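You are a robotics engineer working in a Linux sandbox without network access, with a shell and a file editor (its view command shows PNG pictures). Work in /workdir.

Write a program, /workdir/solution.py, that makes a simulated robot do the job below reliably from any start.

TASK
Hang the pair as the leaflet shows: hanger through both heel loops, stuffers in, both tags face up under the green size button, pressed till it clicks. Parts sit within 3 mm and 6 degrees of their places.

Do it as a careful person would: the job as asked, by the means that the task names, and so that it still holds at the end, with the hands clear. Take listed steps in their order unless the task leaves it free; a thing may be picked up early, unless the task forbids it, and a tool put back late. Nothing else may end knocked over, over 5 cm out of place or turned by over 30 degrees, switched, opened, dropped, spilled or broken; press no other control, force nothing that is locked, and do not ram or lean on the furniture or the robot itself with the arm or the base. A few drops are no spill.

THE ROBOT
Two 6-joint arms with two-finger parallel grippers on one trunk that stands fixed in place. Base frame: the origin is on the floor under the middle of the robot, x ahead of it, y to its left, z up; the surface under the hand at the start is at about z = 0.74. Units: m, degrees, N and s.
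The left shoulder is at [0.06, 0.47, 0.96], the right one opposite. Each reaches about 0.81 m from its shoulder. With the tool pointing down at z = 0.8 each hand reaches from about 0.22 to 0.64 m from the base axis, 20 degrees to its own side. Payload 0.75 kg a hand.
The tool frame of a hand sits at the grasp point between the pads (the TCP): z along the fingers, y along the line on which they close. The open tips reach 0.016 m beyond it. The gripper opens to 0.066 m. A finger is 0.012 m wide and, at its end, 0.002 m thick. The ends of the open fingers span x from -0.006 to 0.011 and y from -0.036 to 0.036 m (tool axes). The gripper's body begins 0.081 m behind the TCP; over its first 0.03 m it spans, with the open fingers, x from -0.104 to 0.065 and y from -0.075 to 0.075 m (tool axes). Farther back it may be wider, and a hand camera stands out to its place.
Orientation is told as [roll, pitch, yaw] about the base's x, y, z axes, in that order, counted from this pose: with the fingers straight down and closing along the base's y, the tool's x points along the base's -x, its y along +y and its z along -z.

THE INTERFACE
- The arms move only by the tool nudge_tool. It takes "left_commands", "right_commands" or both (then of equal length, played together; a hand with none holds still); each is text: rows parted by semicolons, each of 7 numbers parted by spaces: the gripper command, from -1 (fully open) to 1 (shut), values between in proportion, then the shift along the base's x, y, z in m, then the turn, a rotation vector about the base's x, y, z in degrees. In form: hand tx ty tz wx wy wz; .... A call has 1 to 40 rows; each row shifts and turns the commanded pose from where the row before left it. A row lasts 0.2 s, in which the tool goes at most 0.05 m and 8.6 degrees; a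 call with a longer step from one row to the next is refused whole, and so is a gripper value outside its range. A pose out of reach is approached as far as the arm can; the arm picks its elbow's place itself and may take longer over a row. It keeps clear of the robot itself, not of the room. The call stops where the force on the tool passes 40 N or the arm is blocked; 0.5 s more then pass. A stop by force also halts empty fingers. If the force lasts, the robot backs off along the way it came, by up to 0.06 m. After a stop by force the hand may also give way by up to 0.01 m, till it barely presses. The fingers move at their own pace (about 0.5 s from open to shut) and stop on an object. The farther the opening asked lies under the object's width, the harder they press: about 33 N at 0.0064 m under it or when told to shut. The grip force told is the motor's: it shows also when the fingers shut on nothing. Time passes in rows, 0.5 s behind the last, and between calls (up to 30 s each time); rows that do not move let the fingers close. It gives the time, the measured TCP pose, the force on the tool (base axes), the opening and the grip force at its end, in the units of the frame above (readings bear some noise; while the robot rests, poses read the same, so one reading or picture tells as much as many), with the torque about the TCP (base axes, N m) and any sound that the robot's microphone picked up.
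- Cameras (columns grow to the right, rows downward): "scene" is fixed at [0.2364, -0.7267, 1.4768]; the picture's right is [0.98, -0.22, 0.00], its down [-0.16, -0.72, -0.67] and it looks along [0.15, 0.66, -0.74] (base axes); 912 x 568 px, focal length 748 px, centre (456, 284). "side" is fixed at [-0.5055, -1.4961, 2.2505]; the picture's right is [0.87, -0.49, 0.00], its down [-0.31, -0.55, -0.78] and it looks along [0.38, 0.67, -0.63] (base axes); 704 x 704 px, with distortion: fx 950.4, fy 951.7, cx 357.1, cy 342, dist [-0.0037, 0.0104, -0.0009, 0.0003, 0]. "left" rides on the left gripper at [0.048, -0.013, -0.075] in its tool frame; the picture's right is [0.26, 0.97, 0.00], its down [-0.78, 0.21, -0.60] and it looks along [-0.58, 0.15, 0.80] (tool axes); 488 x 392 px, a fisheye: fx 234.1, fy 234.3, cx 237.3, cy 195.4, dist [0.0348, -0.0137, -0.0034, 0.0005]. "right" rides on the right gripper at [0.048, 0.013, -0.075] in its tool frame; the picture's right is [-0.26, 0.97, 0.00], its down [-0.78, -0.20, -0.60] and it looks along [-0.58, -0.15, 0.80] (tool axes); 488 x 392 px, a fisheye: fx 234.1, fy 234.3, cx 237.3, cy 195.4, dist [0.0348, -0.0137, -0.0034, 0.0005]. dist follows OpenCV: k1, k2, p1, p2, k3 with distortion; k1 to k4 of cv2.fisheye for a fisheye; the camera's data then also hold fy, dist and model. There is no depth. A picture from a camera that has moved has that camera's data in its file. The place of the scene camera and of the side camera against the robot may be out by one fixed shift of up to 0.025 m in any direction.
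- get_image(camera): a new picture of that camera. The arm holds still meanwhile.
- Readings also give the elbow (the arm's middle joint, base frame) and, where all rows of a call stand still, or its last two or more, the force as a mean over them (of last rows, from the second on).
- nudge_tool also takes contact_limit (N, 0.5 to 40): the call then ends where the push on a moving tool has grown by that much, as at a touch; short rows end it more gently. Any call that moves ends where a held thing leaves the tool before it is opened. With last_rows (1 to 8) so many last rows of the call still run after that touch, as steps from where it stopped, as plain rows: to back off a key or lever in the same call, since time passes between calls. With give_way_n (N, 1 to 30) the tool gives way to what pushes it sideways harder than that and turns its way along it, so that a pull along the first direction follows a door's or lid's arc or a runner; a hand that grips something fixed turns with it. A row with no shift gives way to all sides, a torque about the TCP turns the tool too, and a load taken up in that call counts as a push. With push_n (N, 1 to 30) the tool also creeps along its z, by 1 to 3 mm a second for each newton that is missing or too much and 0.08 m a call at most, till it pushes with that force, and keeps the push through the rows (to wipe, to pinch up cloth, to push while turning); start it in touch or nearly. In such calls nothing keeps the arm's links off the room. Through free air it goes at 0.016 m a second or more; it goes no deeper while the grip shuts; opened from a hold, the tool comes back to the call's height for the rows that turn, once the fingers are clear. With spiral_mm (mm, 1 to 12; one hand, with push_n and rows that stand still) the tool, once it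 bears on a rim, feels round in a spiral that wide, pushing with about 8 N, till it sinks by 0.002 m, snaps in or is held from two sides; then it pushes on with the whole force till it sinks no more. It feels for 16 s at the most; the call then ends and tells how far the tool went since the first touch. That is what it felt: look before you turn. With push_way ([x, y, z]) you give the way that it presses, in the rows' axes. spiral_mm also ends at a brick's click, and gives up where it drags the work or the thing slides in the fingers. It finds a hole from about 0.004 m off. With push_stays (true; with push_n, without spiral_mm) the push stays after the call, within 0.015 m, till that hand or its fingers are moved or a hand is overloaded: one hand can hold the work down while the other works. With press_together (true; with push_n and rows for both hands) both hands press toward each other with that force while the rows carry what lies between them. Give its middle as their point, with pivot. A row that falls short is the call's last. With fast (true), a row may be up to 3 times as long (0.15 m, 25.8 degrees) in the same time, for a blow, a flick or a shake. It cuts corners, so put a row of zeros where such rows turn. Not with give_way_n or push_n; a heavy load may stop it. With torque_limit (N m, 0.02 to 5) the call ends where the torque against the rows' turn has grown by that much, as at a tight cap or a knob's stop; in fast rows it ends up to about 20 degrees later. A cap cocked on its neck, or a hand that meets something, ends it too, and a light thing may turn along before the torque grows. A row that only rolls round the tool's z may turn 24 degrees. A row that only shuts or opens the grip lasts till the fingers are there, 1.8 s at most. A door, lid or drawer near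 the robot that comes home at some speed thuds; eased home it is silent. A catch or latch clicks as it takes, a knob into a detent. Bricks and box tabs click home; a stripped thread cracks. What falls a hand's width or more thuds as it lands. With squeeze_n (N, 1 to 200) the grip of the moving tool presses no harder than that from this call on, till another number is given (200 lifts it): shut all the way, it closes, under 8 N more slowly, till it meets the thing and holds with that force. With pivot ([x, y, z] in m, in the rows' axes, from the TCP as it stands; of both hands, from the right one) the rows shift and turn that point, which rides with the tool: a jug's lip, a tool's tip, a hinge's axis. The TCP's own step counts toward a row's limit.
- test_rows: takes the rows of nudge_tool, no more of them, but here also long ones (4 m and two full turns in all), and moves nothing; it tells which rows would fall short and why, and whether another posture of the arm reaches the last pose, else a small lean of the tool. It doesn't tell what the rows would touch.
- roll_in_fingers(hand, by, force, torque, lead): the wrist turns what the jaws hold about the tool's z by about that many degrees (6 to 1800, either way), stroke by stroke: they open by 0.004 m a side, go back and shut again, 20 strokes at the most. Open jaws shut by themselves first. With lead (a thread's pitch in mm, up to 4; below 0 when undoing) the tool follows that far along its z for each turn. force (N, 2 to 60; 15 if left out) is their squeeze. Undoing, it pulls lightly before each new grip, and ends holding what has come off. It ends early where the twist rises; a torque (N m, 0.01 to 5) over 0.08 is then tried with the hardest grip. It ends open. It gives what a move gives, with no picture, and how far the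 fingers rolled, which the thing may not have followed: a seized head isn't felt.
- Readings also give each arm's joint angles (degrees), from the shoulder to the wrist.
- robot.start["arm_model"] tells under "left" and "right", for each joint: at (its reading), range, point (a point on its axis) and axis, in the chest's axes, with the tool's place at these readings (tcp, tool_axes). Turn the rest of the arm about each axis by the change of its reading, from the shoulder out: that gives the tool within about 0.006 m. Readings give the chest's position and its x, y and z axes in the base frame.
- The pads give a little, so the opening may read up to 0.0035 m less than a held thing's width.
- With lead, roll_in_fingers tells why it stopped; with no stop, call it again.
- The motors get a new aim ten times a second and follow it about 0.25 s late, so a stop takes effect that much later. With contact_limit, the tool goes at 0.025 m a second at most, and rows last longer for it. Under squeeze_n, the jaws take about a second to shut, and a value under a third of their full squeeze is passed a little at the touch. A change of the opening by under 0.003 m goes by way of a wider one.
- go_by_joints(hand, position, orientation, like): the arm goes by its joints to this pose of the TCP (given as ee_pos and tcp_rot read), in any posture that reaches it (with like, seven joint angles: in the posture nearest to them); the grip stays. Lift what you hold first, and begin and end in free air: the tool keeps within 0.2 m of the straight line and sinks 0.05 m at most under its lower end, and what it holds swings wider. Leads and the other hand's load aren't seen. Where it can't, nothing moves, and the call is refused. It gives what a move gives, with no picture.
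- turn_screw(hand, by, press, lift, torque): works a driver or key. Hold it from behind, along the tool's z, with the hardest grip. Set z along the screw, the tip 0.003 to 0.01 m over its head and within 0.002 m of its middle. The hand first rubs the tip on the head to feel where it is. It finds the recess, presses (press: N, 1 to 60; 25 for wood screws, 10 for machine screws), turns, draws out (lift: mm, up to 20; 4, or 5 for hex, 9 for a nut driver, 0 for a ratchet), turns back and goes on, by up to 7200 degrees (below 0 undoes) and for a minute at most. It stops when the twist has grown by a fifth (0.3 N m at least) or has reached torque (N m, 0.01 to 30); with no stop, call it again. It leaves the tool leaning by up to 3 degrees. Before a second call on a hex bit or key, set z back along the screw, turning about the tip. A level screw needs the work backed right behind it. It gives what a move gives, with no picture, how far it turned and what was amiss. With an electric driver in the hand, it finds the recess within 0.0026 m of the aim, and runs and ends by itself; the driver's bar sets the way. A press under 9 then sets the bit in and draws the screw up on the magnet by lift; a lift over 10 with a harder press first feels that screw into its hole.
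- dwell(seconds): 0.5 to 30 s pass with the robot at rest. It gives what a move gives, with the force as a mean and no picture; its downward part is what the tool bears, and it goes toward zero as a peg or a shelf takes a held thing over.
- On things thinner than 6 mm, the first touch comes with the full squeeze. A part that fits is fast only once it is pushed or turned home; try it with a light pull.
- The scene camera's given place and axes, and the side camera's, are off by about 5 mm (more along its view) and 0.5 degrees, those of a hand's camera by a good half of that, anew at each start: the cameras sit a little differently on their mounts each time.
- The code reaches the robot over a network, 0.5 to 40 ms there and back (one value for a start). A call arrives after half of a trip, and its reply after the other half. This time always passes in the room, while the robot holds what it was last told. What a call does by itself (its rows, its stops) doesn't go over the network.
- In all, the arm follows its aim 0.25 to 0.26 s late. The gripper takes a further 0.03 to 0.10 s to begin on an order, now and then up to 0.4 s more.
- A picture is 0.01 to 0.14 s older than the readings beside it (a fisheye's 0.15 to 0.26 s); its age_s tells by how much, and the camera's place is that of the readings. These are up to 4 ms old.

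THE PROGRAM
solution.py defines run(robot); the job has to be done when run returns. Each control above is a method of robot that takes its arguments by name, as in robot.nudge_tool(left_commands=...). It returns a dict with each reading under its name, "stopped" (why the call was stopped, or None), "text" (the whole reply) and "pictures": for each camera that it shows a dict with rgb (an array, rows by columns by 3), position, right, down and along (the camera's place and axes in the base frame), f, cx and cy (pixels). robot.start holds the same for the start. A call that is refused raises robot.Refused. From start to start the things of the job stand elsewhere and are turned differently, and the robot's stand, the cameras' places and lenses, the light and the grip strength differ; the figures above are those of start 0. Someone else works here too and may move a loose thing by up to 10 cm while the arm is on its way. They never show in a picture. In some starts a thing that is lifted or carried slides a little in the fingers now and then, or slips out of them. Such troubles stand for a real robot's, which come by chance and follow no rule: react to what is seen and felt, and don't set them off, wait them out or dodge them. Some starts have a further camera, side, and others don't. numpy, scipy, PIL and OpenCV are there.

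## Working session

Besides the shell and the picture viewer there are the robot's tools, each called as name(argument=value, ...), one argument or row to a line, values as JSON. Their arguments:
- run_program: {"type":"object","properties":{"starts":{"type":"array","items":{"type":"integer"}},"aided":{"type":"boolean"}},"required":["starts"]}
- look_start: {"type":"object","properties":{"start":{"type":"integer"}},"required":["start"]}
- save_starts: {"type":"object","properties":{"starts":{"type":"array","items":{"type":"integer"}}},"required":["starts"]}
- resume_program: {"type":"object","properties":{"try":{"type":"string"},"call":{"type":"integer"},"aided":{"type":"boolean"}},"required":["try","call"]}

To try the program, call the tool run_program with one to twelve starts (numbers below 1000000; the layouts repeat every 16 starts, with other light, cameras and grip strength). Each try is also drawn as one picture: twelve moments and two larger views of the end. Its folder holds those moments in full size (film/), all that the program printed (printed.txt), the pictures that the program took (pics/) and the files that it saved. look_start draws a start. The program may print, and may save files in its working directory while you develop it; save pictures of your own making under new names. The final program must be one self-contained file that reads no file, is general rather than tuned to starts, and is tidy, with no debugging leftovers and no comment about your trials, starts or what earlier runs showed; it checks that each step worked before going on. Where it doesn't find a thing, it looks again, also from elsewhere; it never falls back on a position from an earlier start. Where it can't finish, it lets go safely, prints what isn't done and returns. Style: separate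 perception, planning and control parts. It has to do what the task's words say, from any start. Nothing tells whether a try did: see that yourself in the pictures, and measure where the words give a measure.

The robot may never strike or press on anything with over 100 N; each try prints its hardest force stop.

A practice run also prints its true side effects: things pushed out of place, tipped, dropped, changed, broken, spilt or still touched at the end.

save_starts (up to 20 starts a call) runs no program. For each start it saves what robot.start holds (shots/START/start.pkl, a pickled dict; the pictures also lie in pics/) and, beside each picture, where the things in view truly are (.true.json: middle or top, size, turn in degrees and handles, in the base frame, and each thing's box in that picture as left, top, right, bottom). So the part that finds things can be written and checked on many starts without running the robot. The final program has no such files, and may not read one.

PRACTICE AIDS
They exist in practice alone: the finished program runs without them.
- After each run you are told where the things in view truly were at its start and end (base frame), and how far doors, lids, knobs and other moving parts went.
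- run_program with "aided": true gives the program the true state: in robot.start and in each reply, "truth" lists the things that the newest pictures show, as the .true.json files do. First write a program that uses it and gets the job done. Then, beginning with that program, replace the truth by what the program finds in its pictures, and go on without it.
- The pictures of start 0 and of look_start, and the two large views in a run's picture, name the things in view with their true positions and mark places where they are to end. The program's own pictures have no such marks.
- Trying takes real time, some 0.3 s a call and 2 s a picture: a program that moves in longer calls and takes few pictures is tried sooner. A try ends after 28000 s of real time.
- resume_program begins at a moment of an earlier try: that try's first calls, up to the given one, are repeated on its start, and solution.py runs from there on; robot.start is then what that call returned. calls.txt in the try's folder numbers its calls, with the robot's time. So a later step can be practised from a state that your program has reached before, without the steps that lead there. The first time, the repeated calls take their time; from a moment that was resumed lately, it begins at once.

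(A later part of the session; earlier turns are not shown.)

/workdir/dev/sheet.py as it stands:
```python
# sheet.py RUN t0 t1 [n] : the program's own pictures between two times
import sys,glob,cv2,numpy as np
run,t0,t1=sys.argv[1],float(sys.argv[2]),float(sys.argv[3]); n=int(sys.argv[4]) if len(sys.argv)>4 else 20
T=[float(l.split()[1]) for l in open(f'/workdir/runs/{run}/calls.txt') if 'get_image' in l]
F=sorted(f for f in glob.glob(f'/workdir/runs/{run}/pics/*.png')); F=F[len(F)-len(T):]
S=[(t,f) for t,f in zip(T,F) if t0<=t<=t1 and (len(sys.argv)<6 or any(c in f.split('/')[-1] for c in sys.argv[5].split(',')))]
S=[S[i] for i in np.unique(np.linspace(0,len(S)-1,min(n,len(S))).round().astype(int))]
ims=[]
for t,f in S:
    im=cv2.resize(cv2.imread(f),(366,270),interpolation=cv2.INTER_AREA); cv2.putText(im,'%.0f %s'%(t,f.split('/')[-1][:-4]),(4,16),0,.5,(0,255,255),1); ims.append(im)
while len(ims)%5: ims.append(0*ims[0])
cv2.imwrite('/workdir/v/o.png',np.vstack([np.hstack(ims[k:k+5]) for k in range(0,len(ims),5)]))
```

```bash
cd /workdir && grep -n "discover\|CARRY\|SETBACK\|TESTDROP\|REFIND\|UNLOAD" runs/043_start2003/log.txt | grep -v BRINGFAIL | cut -c1-170 | tail -32
```

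```text
316: 351.4 CARRY stuffer right aside tip [ 0.  0. 52.] lean 35c roll 0 cost 3.8 from [ 624. -230.  740.] 103 to [ 535. -285.  740.] 158 call 237
347: 390.2 CARRY stuffer right final tip [ 0.  0. 52.] lean 10b roll 0 cost 0.6 from [ 535. -283.  740.] 158 to [ 444. -192.  764.] -180 call 262
383: 424.6 CARRY kraft tag right final tip [-36.   0.  -3.] lean 10c roll 0 cost 3.0 from [324.  37. 762.] 14 to [ 352. -150.  813.] -90 call 288
419: 464.9 CARRY barcode tag right final tip [-41.   0.  -3.] lean 0b roll 0 cost 2.5 from [339. -26. 762.] 14 to [ 352. -150.  814.] 90 call 316
434: 486.8    TEXT TESTDROP row 18 of 24 at [0.3548, -0.1855, 0.8764] []
438: 491.1 SETBACK barcode tag : the barcode tag has slipped
439: 491.1 UNLOAD barcode tag
445: 496.3   discover barcode tag ['right', 'scene', 'side'] True [ 351. -160.  832.] -100 tilt 20
455: 508.4 CARRY barcode tag right final tip [-41.   0.  -3.] lean 15c roll 0 cost 7.4 from [ 351. -159.  832.] -100 to [ 352. -150.  814.] 90 call 345
465: 523.7   discover barcode tag ['scene', 'side', 'right'] True [ 344. -170.  823.] -97 tilt 21
467: 523.7 SETBACK barcode tag : the barcode tag has moved
470: 535.0 CARRY barcode tag right final tip [-41.   0.  -3.] lean 0b roll 0 cost 2.9 from [ 344. -170.  823.] -97 to [ 352. -149.  814.] 90 call 356
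481: 544.0   discover barcode tag ['scene', 'side', 'right'] True [ 316. -130.  808.] 94 tilt 10
483: 544.0 SETBACK barcode tag : the barcode tag has moved
486: 550.2 CARRY barcode tag right final tip [-41.   0.  -3.] lean 0b roll 0 cost 6.7 from [ 316. -130.  809.] 94 to [ 352. -149.  814.] 90 call 367
539: 618.4 SETBACK barcode tag : the grip on the barcode tag is amiss
542: 621.3 CARRY barcode tag right final tip [-36.   0.   3.] lean 10c roll 0 cost 15.4 from [ 316. -128.  809.] 91 to [ 353. -149.  814.] 90 call 422
581: 681.0 SETBACK barcode tag : the barcode tag has slipped
582: 681.0 UNLOAD barcode tag
588: 687.0   discover barcode tag ['right', 'scene', 'side'] True [ 333. -176.  816.] -110 tilt 23
598: 699.7 CARRY kraft tag right final tip [-36.   0.   2.] lean 0b roll 0 cost 10.2 from [ 351. -146.  814.] -105 to [ 351. -147.  814.] -90 call 475
616: 721.3   REFIND True
624: 730.4   REFIND False
631: 739.1   REFIND True
641: 747.2 CARRY barcode tag right final tip [-41.   0.  -3.] lean 20b roll 0 cost 4.2 from [ 338. -183.  817.] -78 to [ 350. -147.  815.] 90 call 507
652: 761.2 SETBACK barcode tag : the grip on the barcode tag is amiss
655: 763.3 CARRY barcode tag right final tip [-41.   0.  -3.] lean 20c roll 0 cost 4.5 from [ 341. -183.  816.] -73 to [ 350. -147.  815.] 90 call 518
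677: 786.3 SETBACK barcode tag : the grip on the barcode tag is amiss
680: 788.4 CARRY barcode tag right final tip [-41.   0.  -3.] lean 30c roll 0 cost 7.0 from [ 337. -192.  815.] -72 to [ 350. -147.  815.] 90 call 541
693: 812.5 SETBACK barcode tag : the grip on the barcode tag is amiss
696: 814.6 CARRY barcode tag right final tip [-41.   0.  -3.] lean 40b roll 0 cost 5.5 from [ 333. -178.  814.] -72 to [ 351. -147.  815.] 90 call 556
746: 872.8 CARRY green button left final tip [0. 0. 8.] lean 35c roll 0 cost 5.3 from [509. 100. 740.] -3 to [ 351. -146.  816.] -60 call 597
```

```bash
cd /workdir && python dev/sheet.py 043_start2003 480 925 30 left,right; sed -n '440,470p;696,745p' runs/043_start2003/log.txt | grep "pic\|shut" | sed 's/res:[^ ]* //; s/stu:[^ ]* //g; s/yel.*//' | cut -c1-150
```

```text
 492.1   shut 12 gap 0.1 0.0
 496.3   pic 138 call 335 right 0.2s han:0.48/202/0 jig:0.48/260/1 rig:0.43/260/2 lef:0.47/227/1 kra:0.10/190/1!! stu:0.42/18/0
 496.3   pic 139 call 336 scene 0.2s lef:0.54/260/0 rig:0.38/202/1 jig:0.59/240/0 han:0.47/143/0 kra:0.24/113/0! 
 496.3   pic 140 call 337 side 0.3s rig:0.50/260/1 lef:0.52/260/1 jig:0.53/235/0 han:0.51/159/0 kra:0.21/131/1! gre:0.54/32/0 
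 508.4   pic 141 call 341 scene 0.2s lef:0.52/260/0 rig:0.39/223/0 jig:0.61/228/0 han:0.52/120/0 bar:0.62/98/0 kra:0.49/66/1 
 508.4   pic 142 call 342 side 0.2s rig:0.50/260/1 lef:0.50/260/1 jig:0.52/235/1 han:0.55/140/1 bar:0.36/116/1 kra:0.47/75/0 gre:0.53/32/0 
 508.4   pic 143 call 343 scene 0.5s jig:0.61/228/0 
 508.4   pic 144 call 344 side 0.4s jig:0.52/234/1 
 508.4   pic 145 call 345 scene 0.2s lef:0.52/260/0 rig:0.37/220/0 jig:0.61/230/0 han:0.51/121/0 bar:0.62/97/0 kra:0.54/71/2 
 518.5   pic 146 call 348 right 0.3s han:0.67/232/0 jig:0.48/260/1 rig:0.40/260/1 lef:0.45/243/1 kra:0.43/79/1 *bar:0.42/199/1
 521.1   pic 147 call 350 right 0.3s han:0.67/257/1 jig:0.47/260/1 rig:0.41/260/1 lef:0.51/195/1 kra:0.55/83/1 *bar:0.41/250/0
 523.7   pic 148 call 352 right 0.5s han:0.63/260/1 jig:0.43/252/1 rig:0.41/260/1 lef:0.46/144/1 kra:0.00/89/0!! *bar:0.05/260/14!!
 523.7   pic 149 call 353 scene 0.2s lef:0.62/150/0 rig:0.51/29/0 jig:0.66/191/0 han:0.66/40/0 kra:0.46/41/1 
 523.7   pic 150 call 354 side 0.2s rig:0.50/260/1 lef:0.49/260/1 jig:0.51/224/0 han:0.54/138/0 bar:0.11/102/10!! kra:0.23/43/5! gre:0.53/32/0 
 535.0   pic 151 call 356 scene 0.2s lef:0.61/243/0 rig:0.55/23/1 jig:0.65/209/1 han:0.56/85/0 bar:0.19/44/3! kra:0.30/72/0 
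 823.9   pic 218 call 559 right 0.3s han:0.55/137/2 jig:0.47/237/3 rig:0.42/260/2 lef:0.46/185/2 kra:0.58/175/2 *bar:0.33/159/8
 826.6   pic 219 call 561 right 0.3s han:0.55/150/2 jig:0.45/260/2 rig:0.43/260/2 lef:0.47/146/1 kra:0.52/205/2 *bar:0.33/193/6
 828.6   pic 220 call 563 right 0.3s han:0.54/161/2 jig:0.45/260/2 rig:0.42/260/2 lef:0.44/140/1 kra:0.51/184/1 *bar:0.33/226/12
 830.3   pic 221 call 565 right 0.3s han:0.52/164/3 jig:0.44/260/3 rig:0.42/260/3 lef:0.44/138/2 kra:0.49/191/0 *bar:0.35/225/10
 832.1   shut 12 gap 39.6 9.6
 832.1   pic 222 call 567 right 0.3s *bar:0.42/201/5 han:0.52/179/2 jig:0.46/260/2 rig:0.44/260/2 lef:0.43/140/2 kra:0.48/181/0 stu:-0.21/7/0!
 834.2   pic 223 call 569 right 0.2s *bar:0.36/250/1 han:0.52/140/2 jig:0.40/186/3 rig:0.41/260/0 lef:0.48/155/1 kra:0.41/140/0 stu:-0.17/11/0!
 846.1   pic 224 call 573 right 0.3s *bar:0.35/260/2 han:0.49/194/1 jig:0.28/205/1 rig:0.43/125/0 lef:0.43/260/3 kra:0.32/80/0 stu:0.33/17/0
 849.8   pic 225 call 576 right 0.3s *bar:0.35/260/2 han:0.54/200/0 jig:0.29/233/1 rig:0.42/122/0 lef:0.42/235/1 kra:0.39/108/0 stu:-0.17/11/0!
 858.3   pic 226 call 583 right 0.3s *bar:0.34/260/1 han:0.54/235/0 jig:0.36/226/1 rig:0.43/150/1 lef:0.44/220/2 kra:0.36/120/0 stu:-0.21/7/0!
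 865.4   pic 227 call 589 right 0.3s *bar:0.34/257/0 han:0.57/244/0 jig:0.36/227/2 rig:0.42/156/1 lef:0.42/216/1 kra:0.33/124/0 stu:-0.21/7/0!
 870.2   pic 228 call 593 right 0.3s *bar:0.43/243/1 han:0.56/260/2 jig:0.39/249/1 rig:0.37/164/1 lef:0.46/161/3 kra:0.37/178/2 stu:-0.42/1/0!
 872.8   pic 229 call 596 right 0.3s han:0.55/260/1 jig:0.38/243/2 rig:0.43/161/1 lef:0.43/210/1 kra:0.40/208/1 *bar:0.39/230/2
 872.8   pic 230 call 597 scene 0.2s lef:0.51/260/1 rig:0.41/225/0 jig:0.61/212/0 han:0.55/128/0 kra:0.42/100/0 bar:0.48/99/1 
```

View /workdir/v/o.png

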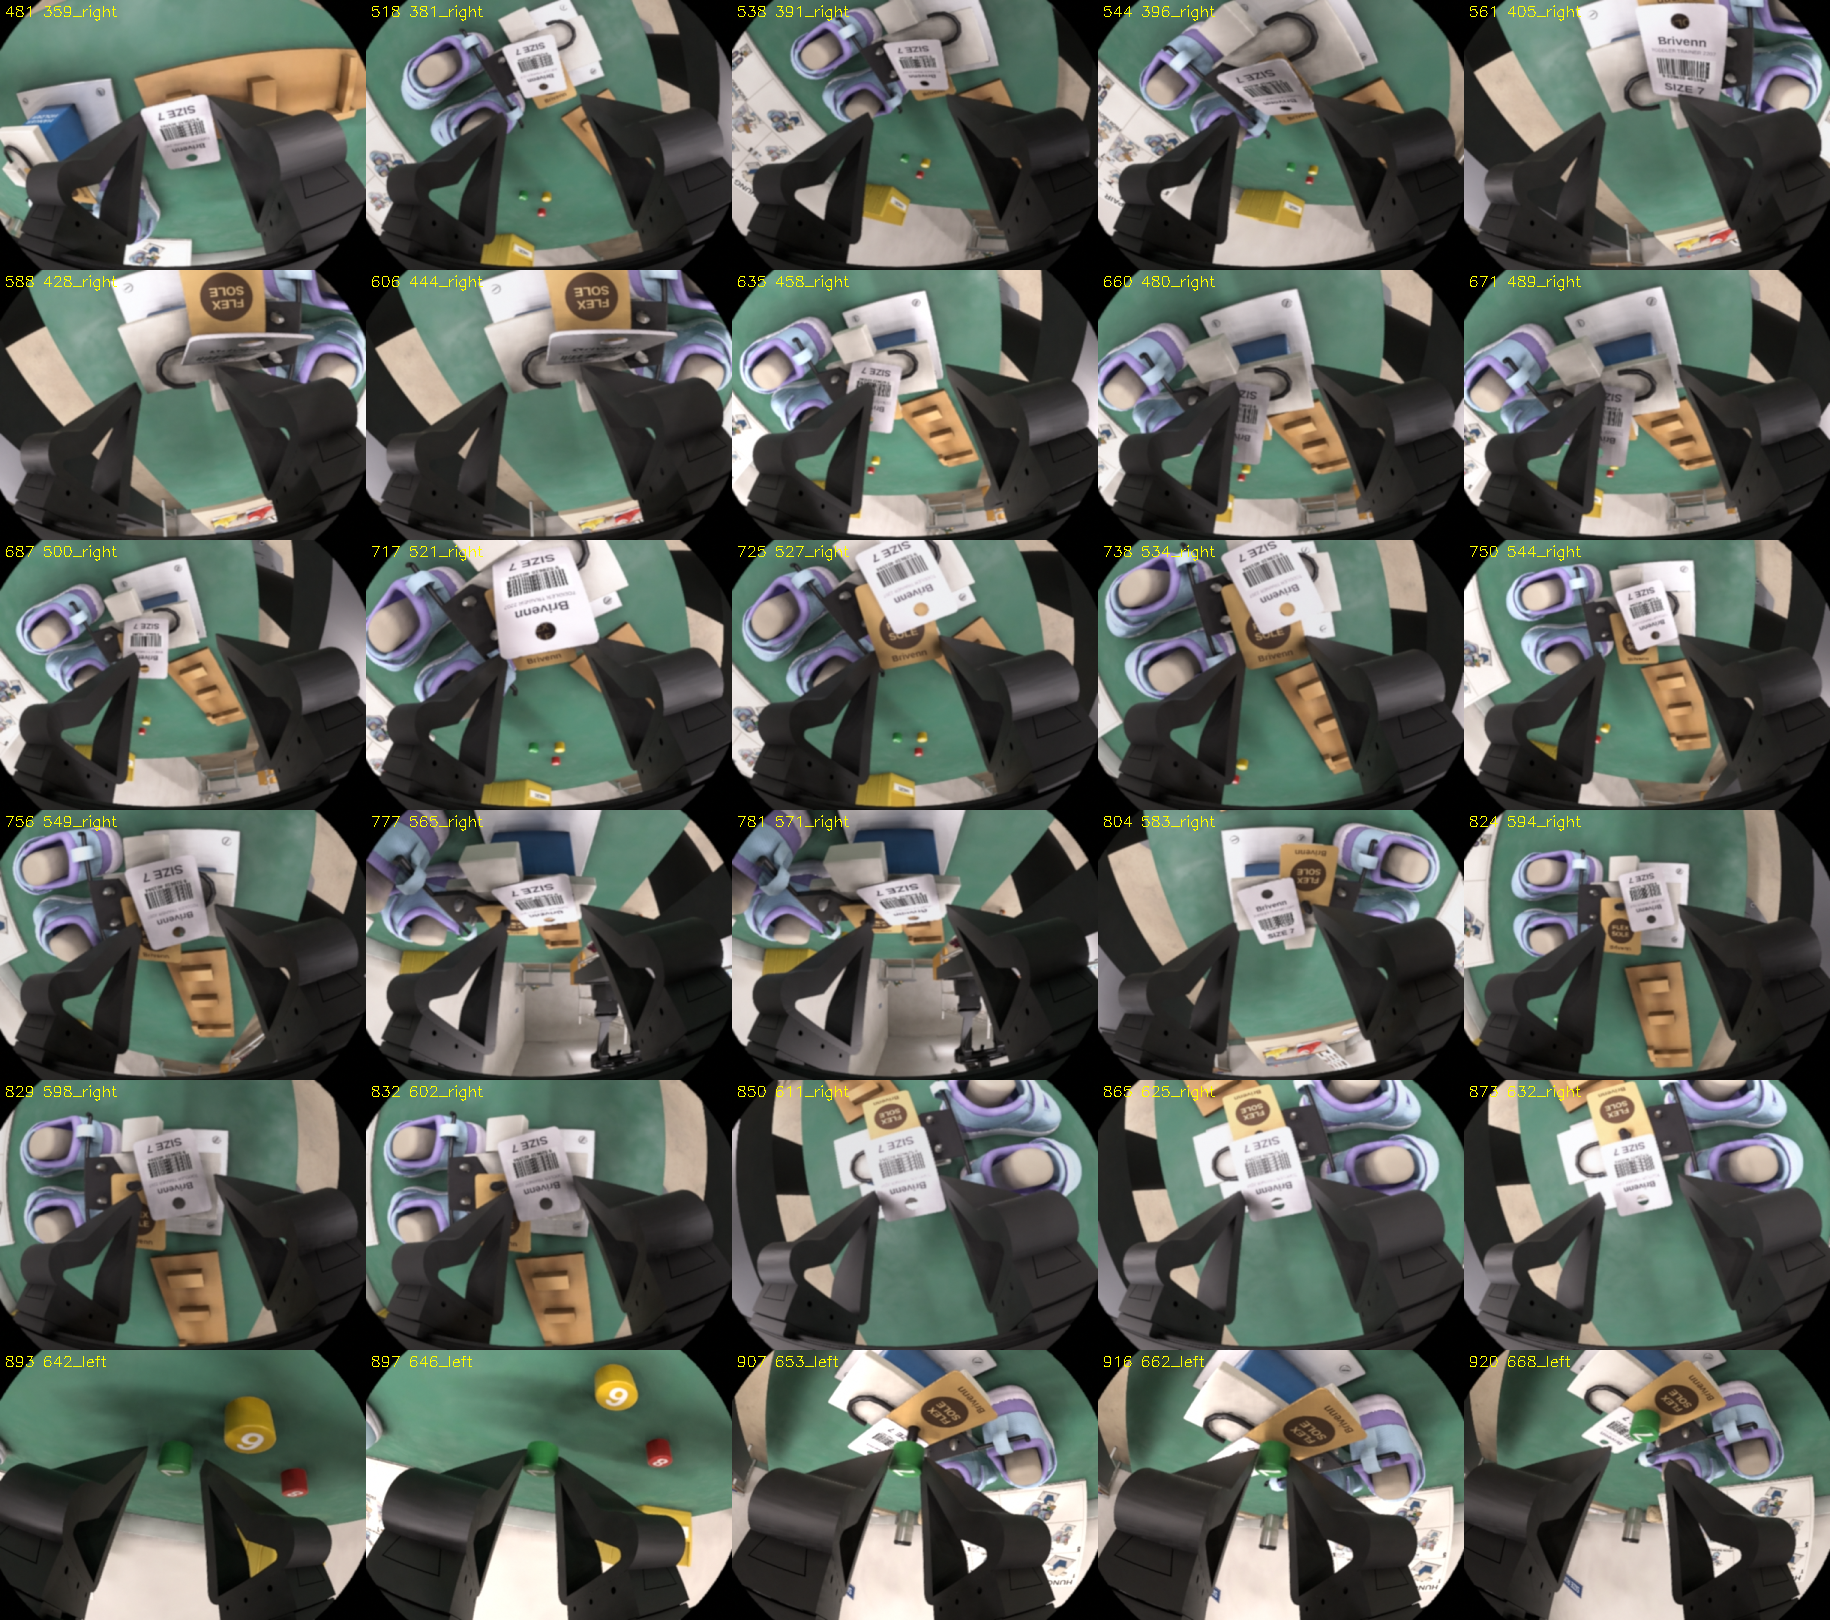

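```bash
cd /workdir && ls src bak && grep -n "weigh_ends\|may_be_reversed\|reversal" -r src dev/debug.py
```

```text
bak:
solution_final_042.py
src_0200
src_0305
src_0400
src_0510
src_0540
src_0745
src_0900
src_1230

src:
00_head.py
10_arm.py
20_mesh.py
25_parts.py
30_camera.py
40_belief.py
45_detect.py
50_eyes.py
60_plan.py
70_control.py
80_job.py
src/80_job.py:196:        elif thing.may_be_reversed and (kind is BUTTON or kind is STUFFER and thing.has_toppled):
src/80_job.py:197:            if self.scene.weigh_ends(arm.hand, thing):
src/50_eyes.py:172:    def weigh_ends(self, camera, thing):
src/50_eyes.py:177:                for mesh in (kind.mesh, Mesh([kind.mesh.placed(kind.reversal())]))]
src/50_eyes.py:181:            thing.reset(thing.pose @ kind.reversal(), sigmas(2, 1))
src/50_eyes.py:182:        thing.may_be_reversed = kind is BUTTON and thing.has_toppled
src/50_eyes.py:204:            thing.leads, thing.may_be_reversed = [(thing.parent, thing.local)], True
src/25_parts.py:159:    def reversal(self):
src/40_belief.py:155:    After a fall it `may_be_reversed`, head for foot.  A shoe's `leftness` is the evidence on its side."""
src/40_belief.py:160:        self.leads, self.sought, self.may_be_reversed = [], False, False
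dev/debug.py:40:        **{k: getattr(f, k) for k in ('readings', 'offsets', 'gap', 'found', 'leftness', 'finger_fits', 'finger_looks', 'may_be_reversed') if hasattr(f, k)}, kind=f.kind.name if hasattr(f, 'kind') else None) for f in fr],
dev/debug.py:107:    @_wrap(Scene, 'weigh_ends')
```

```bash
cd /workdir && cat src/50_eyes.py
```

```text
# ======================================================================================
# Perception: keeping the estimate up to date
# ======================================================================================

TABLE = flat(0, 0, TABLE_Z)


@dataclass
class Sighting:
    """A fit, with how it bears on the belief and the noise that comes on top of it."""
    fit: EdgeFit
    rows: np.ndarray
    noise: np.ndarray
    faintness: float = 0.0

    @property
    def good(self):
        return self.fit.merit + self.faintness > GOOD_MATCH and self.fit.surprise < 30

    @property
    def convincing(self):
        """Good, and better than a wrong pose could match by half of its outline."""
        return self.good and self.fit.merit + self.faintness > 0.33

    @property
    def hidden(self):
        return self.fit.count < EdgeFit.FEWEST

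    @property
    def refuted(self):
        """Whether much of the thing should show, and does not."""
        return not self.hidden and self.fit.score + self.faintness + 1.2 / math.sqrt(self.fit.count + 1) < 0.33


@dataclass
class Find:
    """Where a camera may show a lost thing: its stance if it lies on the table, and the evidence
    that it takes to believe in such a place."""
    camera: str
    fit: EdgeFit
    stance: np.ndarray = None
    doubt: float = 0.0


class Scene:
    """All that is known of the robot and the things."""

    def __init__(self, start):
        self.belief = Belief()
        self.tools = {hand: Tool(self.belief, hand, start) for hand in HANDS}
        self.cameras = {hand: tool.camera for hand, tool in self.tools.items()}
        for name, data in start["pictures"].items():
            if name not in HANDS:
                self.cameras[name] = Frame(self.belief, Picture(data).told_pose, sigmas(14, 0.6))
        kinds = [JIG, REST, LEFT_SHOE, RIGHT_SHOE, HANGER, KRAFT_TAG, BARCODE_TAG, STUFFER, STUFFER, BUTTON]
        self.things = [Thing(self.belief, kind) for kind in kinds + OTHER_BUTTONS]
        for kind, pose in ON_REST.items():
            self.one(kind).reset(pose, sigmas((1.5, 1.5, 0.3), (0.3, 0.3, 2)), self.one(REST))
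        self.table = TableMap()
        self.pictures = {}
        self.latched = False

    def listen(self, text):
        """Notes from a reply's sounds whether the button has clicked on, or has come off again."""
        for sound in re.findall(r"snap|click|pop", " ".join(re.findall(r"heard.*", text))):
            self.latched = sound != "pop"

    def one(self, kind):
        return self.all(kind)[0]

    def all(self, kind):
        return [thing for thing in self.things if thing.kind is kind]

    def robot_bodies(self, camera):
        """The robot's own parts that may hide something from a camera, in the room's frame."""
        bodies = [(DECK, np.eye(4))]
        for hand, tool in self.tools.items():
            bodies += [(mesh, tool.pose @ pose) for mesh, pose in tool.fingers(FINGER_MASKS)]
            if hand == camera:
                bodies.append((RAIL_MASK, tool.pose))
            else:
                elbow, wrist, axes, _ = tool.linkage.chain(tool.joints.readings + tool.joints.offsets)
                limbs = [tube(np.array(ends) / MM, 50, "unknown", axes[1])
                         for ends in ((tool.linkage.shoulder - 0.12 * UP, tool.linkage.shoulder),
                                      (tool.linkage.shoulder, elbow), (elbow, wrist))]
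                bodies += [(HAND, tool.pose), (Mesh(limbs), np.eye(4))]
        return bodies

    def view(self, camera, without=()):
        """What a camera should see around some things; behind them there may be more than the table."""
        pose = self.cameras[camera].pose
        bodies = [(thing.kind.mesh, thing.pose) for thing in self.things if thing.found and thing not in without]
        view = View(self.pictures[camera], inverse(pose) @ TABLE,
                    [(mesh, inverse(pose) @ place) for mesh, place in bodies + self.robot_bodies(camera)])
        if without:
            view.is_plain = lambda points: self.table.plain[SEARCH_GRID.index(apply(pose, points))]
        return view

    def match(self, camera, view, item, mesh, roughness, leeway=0.0):
        """Fits a frame's mesh to a picture, starting from the estimate."""
        eye = self.cameras[camera]
        rows, guess = item.rows_from(eye), inverse(eye.pose) @ item.pose
        reach = np.linalg.norm(apply(guess, mesh.centre))
        noise = spread_about(frame(mesh.centre), np.repeat([0.5 * roughness + 0.001 * reach,
                                                            roughness / mesh.radius + 0.25 * DEG], 3))
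        fit = best_fit(view, mesh, guess, self.belief.spread(rows) + noise + leeway, roughness)
        on_table = np.mean(np.r_[np.any(fit.outline.pairs == MATERIAL["table"], axis=1), 0])
        return Sighting(fit, rows, noise, item.kind.faintness * on_table if isinstance(item, Thing) else 0.0)

    def accept(self, sighting):
        if sighting.good:
            self.belief.observe(sighting.rows, sighting.fit.information, sighting.fit.pull, sighting.noise)
        return sighting

    def sight(self, camera, thing, may_have_moved=False):
        """Corrects the estimate by what a camera's last picture shows of a thing."""
        view, kind = self.view(camera, [thing]), thing.kind
        steady = self.match(camera, view, thing, kind.mesh, kind.roughness)
        if may_have_moved and not steady.hidden or steady.refuted and thing.kind is not JIG:
            moved = self.match(camera, view, thing, kind.mesh, kind.roughness, thing.leeway())
            gain = moved.fit.merit - steady.fit.merit
            needed = -0.01 if steady.fit.surprise > 16 else 0.04 + 0.5 * max(0, steady.fit.merit - SURE_MATCH)
            if moved.good and gain > needed:
                thing.loosen(thing.leeway())
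                return self.accept(moved)
        return self.accept(steady)

    def sight_fingers(self, hand):
        """Finds where the camera sits on its hand from the outline of the open fingers."""
        tool = self.tools[hand]
        mesh = Mesh([mesh.placed(pose) for mesh, pose in tool.fingers(FINGERS)])
        backdrop = frame((0, 0, 0.3), rot_x(math.pi) @ rot_y(0.3))
        view = View(self.pictures[hand], backdrop, [])
        sighting = self.match(hand, view, tool, mesh, 0.15 * MM)
        if sighting.fit.merit > (GOOD_MATCH if tool.finger_fits else SURE_MATCH - 0.015 * tool.finger_looks):
            tool.finger_fits += self.accept(sighting).good
        tool.finger_looks += 1

    def take_in(self, camera, picture, watched=()):
        """Corrects the estimate by a new picture.  Returns the sighting of each thing tried;
        the watched things are those that may have moved."""
        self.pictures[camera] = picture
        if camera in HANDS:
            tool = self.tools[camera]
            if tool.finger_fits < 5 and not self.load_of(tool) and tool.gap > 0.015:
                self.sight_fingers(camera)
        into = inverse(self.cameras[camera].pose)

        def size(thing):
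            """How large the thing looks; zero if it is out of the picture."""
            middle = apply(into, thing.middle)
            angle = thing.kind.mesh.radius / np.linalg.norm(middle)
            shows = middle[2] > 0 and picture.shows(picture.project(middle[None]), -angle * picture.focal[0])[0]
            return angle * shows

        least = 0.06 if camera in HANDS else 0.0
        things = [thing for thing in self.things if thing.found and (thing in watched or size(thing) > least)]
        things.sort(key=lambda thing: (not thing.held, thing in watched, -size(thing)))
        return {thing: self.sight(camera, thing, thing in watched) for thing in things}

    def weigh_side(self, camera, shoe):
        """Adds what a picture tells of whether a shoe is the left one, and names both shoes anew."""
        view = self.view(camera, [shoe])
        left, right = (self.match(camera, view, shoe, kind.mesh, kind.roughness, 0.1 * shoe.leeway()).fit
                       for kind in SHOES)
        if max(left.merit, right.merit) > GOOD_MATCH:
            shoe.leftness += (left.score - right.score) * min(left.count, right.count)
        shoes = sorted(self.all(LEFT_SHOE) + self.all(RIGHT_SHOE), key=lambda thing: -thing.leftness)
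        for thing, kind in zip(shoes, SHOES):
            thing.kind = kind

    def weigh_ends(self, camera, thing):
        """Turns a part end for end if a close picture bears that out better, and tells whether it did.
        A button that lies on its side may hide its hole, so it stays in doubt."""
        view, kind = self.view(camera, [thing]), thing.kind
        fits = [self.match(camera, view, thing, mesh, 0.15 * MM, 0.02 * thing.leeway()).fit
                for mesh in (kind.mesh, Mesh([kind.mesh.placed(kind.reversal())]))]
        as_taken, turned_over = ((fit.score - 0.3) * fit.count for fit in fits)
        is_reversed = turned_over > as_taken + (kind is BUTTON)
        if is_reversed:
            thing.reset(thing.pose @ kind.reversal(), sigmas(2, 1))
        thing.may_be_reversed = kind is BUTTON and thing.has_toppled
        return is_reversed

    def standing(self):
        return [thing for thing in self.things if thing.found and not thing.held]

    def heights(self):
        return height_map((thing.kind, thing.pose) for thing in self.standing())

    def load_of(self, tool):
        return next((thing for thing in self.things if thing.parent is tool), None)

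    def riders(self, thing):
        """The things that lie on this one, directly or on each other."""
        direct = [other for other in self.things if other.parent is thing]
        return direct + [rider for other in direct for rider in self.riders(other)]

    def lose(self, thing):
        """The thing's pose is no longer known; what was held is taken to lie under the hand."""
        if thing.held:
            thing.reset(flat(*thing.pose[:2, 3], TABLE_Z, yaw_of(thing.pose)), np.zeros(6))
        if thing.found:
            thing.leads, thing.may_be_reversed = [(thing.parent, thing.local)], True
        for lost in [thing] + self.riders(thing):
            lost.found = False

    def jostle(self, thing):
        """A thing may have been nudged, the hanger within its play, and what lies on it with it or not."""
        along, across, turn = (0.15, 0.15, 1) if thing.kind is HANGER else (0.45, 0.3, 0.3)
        sigma = sigmas((along, across, 0.02), (0.02, 0.02, turn))
        riders = [other for other in self.things if other.parent is thing]
        for rider in riders:
            rider.attach(thing.parent)
        for part in [thing] + riders:
            part.loosen(np.diag(sigma ** 2))
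        for rider in riders:
            rider.attach(thing)

    def refind_load(self, tool, to_beat):
        """Looks for a held thing that has swung about the line between the fingertips."""
        thing = self.load_of(tool)
        view, pivot, local = self.view(tool.hand, [thing]), frame(FINGERTIP), thing.local
        fits = []
        for angle in np.arange(-60, 61, 10) * DEG:
            thing.local = pivot @ frame((0, 0, 0), rot_y(angle)) @ inverse(pivot) @ local
            fits.append(self.match(tool.hand, view, thing, thing.kind.mesh, thing.kind.roughness,
                                   3 * thing.leeway()).fit)
        best = max(fits, key=lambda fit: fit.support)
        found = best.support > 2 and best.merit > max(GOOD_MATCH, to_beat + 0.12)
        thing.local = tool.camera.local @ best.pose if found else local
        if found:
            thing.loosen(thing.leeway())
            self.sight(tool.hand, thing)
        return found

    def finds_at_leads(self, thing, cameras):
        """Yields the best fit at a lost thing's leads, if it is good."""
        heights, trials = self.heights(), []
        leads = [(parent, local) for parent, local in thing.leads if parent or not is_sunk(thing.kind, local, heights)]
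        for (parent, local), name in itertools.product(leads, cameras):
            thing.reset(local, np.zeros(6), parent)
            leeway = thing.level_spread(sigmas((6, 6, 3), (6, 6, 10)))
            fit = self.match(name, self.view(name), thing, thing.kind.mesh, thing.kind.roughness, leeway).fit
            trials.append((fit.merit - 0.6 / math.sqrt(fit.count + 1) - 0.003 * fit.surprise, name, fit))
        merit, name, fit = max(trials, key=lambda trial: trial[0], default=(0, None, None))
        if merit > GOOD_MATCH + 0.05:
            yield Find(name, fit)

    def finds_on_table(self, thing, mesh, cameras):
        """Yields places on the table where a thing may be."""
        kind, top = thing.kind, cv2.erode(np.uint8(self.table.support()), np.ones((5, 5))) > 0
        top &= self.table.plain | (not thing.leads)
        for name in cameras:
            picture, camera, view = self.pictures[name], self.cameras[name].pose, self.view(name)
            alone = View(picture, view.ground, [])
            for spot in colour_spots(picture, camera, label_materials(view, camera), kind, top)[:4]:
                least, best = GOOD_MATCH, None
                for stance, period in kind.stances()[:None if thing.leads else 1]:
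                    poses = poses_at(spot, mesh, stance, period)
                    sigma = sigmas((5 + 0.15 * mesh.radius / MM,) * 2 + (1,), (0.5, 0.5, period / DEG / len(poses) / 2))
                    fit = fits_near(view, camera, mesh, kind.roughness, poses, sigma + 1e-6)[0]
                    merit = fit.merit - 0.05 * (stance[2, 3] > 0)
                    middle = apply(camera @ fit.pose, mesh.centre)
                    if (merit > least and fit.count > 0.4 * len(alone.outline(mesh, fit.pose))
                            and top[SEARCH_GRID.index(middle)] and self.has_room(middle)):
                        least, best = merit, Find(name, fit, stance)
                if best:
                    yield best

    def finds_on_things(self, thing, spot, cameras):
        """Yields places on top of other things near a spot where a thing may have fallen."""
        kind, heights = thing.kind, self.heights()
        poses, sigma = landings(kind, spot, heights), sigmas((8, 8, 4), (7, 7, 10))
        unlike = [other for other in self.standing() if other.kind.colours != kind.colours]
        for name in cameras if poses else ():
            picture, camera = self.pictures[name], self.cameras[name].pose
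            labels = label_materials(self.view(name, unlike), camera)
            coloured = [kind.wears(labels_at(picture, labels, apply(inverse(camera) @ pose, kind.hull))).sum()
                        for pose in poses]
            likeliest = [poses[index] for index in np.argsort(coloured)[::-1][:100]]
            fits = fits_near(self.view(name), camera, kind.mesh, kind.roughness, likeliest, sigma)
            fits = [fit for fit in fits if fit.merit > GOOD_MATCH and not is_sunk(kind, camera @ fit.pose, heights)]
            for fit in sorted(fits, key=lambda fit: -fit.support)[:3]:
                yield Find(name, fit, doubt=1.3)

    def evidence(self, thing, mesh, cameras):
        """How far each of these cameras bears a thing's pose out; negative if it speaks against it,
        as it does by showing the thing somewhat elsewhere."""
        sightings = [self.match(name, self.view(name), thing, mesh, thing.kind.roughness) for name in cameras]
        return [(sighting.fit.score * min(1, 16 / max(sighting.fit.surprise, 1)) + sighting.faintness - 0.25)
                * math.sqrt(sighting.fit.count) for sighting in sightings if not sighting.hidden]

    def discover(self, thing, cameras):
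        """Looks for a thing at its leads, all over the table and on top of others, in the last pictures
        of these cameras; if it is found, all of them refine its pose."""
        self.lose(thing)
        parts, last = [thing] + self.riders(thing), (thing.local, np.zeros(6), thing.parent)
        mesh = Mesh([part.kind.mesh.placed(inverse(thing.pose) @ part.pose) for part in parts])
        finds = itertools.chain(self.finds_at_leads(thing, cameras), self.finds_on_table(thing, mesh, cameras),
                                self.finds_on_things(thing, thing.middle, cameras) if thing.leads else ())
        most, best = 0.0, None
        for find in finds:
            thing.reset(find.fit.pose, sigmas(3, 3), self.cameras[find.camera])
            evidence = self.evidence(thing, mesh, cameras)
            if sum(evidence) - find.doubt > most:
                most, best = sum(evidence) - find.doubt, find
                if find.fit.merit > SURE_MATCH and most > 3 and min(evidence) > 0.5:
                    break
        if best is None:
            thing.reset(*last)
            return False
        thing.reset(best.fit.pose, sigmas(3, 3), self.cameras[best.camera])
        thing.attach(None)
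        if best.stance is not None:
            self.set_on_table(thing, best.stance)
        for part in parts:
            part.found, part.sought, part.leads = True, False, []
            self.table.explain(apply(part.pose, part.kind.hull))
        for name, part in itertools.product(sorted(cameras, key=lambda name: name != best.camera), parts):
            self.sight(name, part)
        return True

    def has_room(self, middle):
        """Whether no thing stands over or under this point."""
        for other in self.standing():
            corners = other.kind.mesh.vertices[:, :2]
            inside = apply(inverse(other.pose), middle)[:2]
            if np.all((inside > corners.min(0)) & (inside < corners.max(0))):
                return False
        return True

    def set_on_table(self, thing, stance):
        """Takes in that the thing lies on the table in this stance."""
        twist = twist_between(thing.pose, settled(thing.pose, TABLE @ stance))
        information = np.diag([0, 0, 1, 1, 1, 0] / sigmas(0.2, 0.15) ** 2)
        thing.loosen(np.diag(sigmas(1, 0.5) ** 2))
        rows = np.kron(np.eye(2), thing.pose[:3, :3]) @ thing.rows()
        self.belief.observe(rows, information, information @ twist, np.zeros((6, 6)))

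    def map_table(self, cameras):
        for name in cameras:
            pose = self.cameras[name].pose
            self.table.add(self.pictures[name], pose, label_materials(self.view(name), pose))
```

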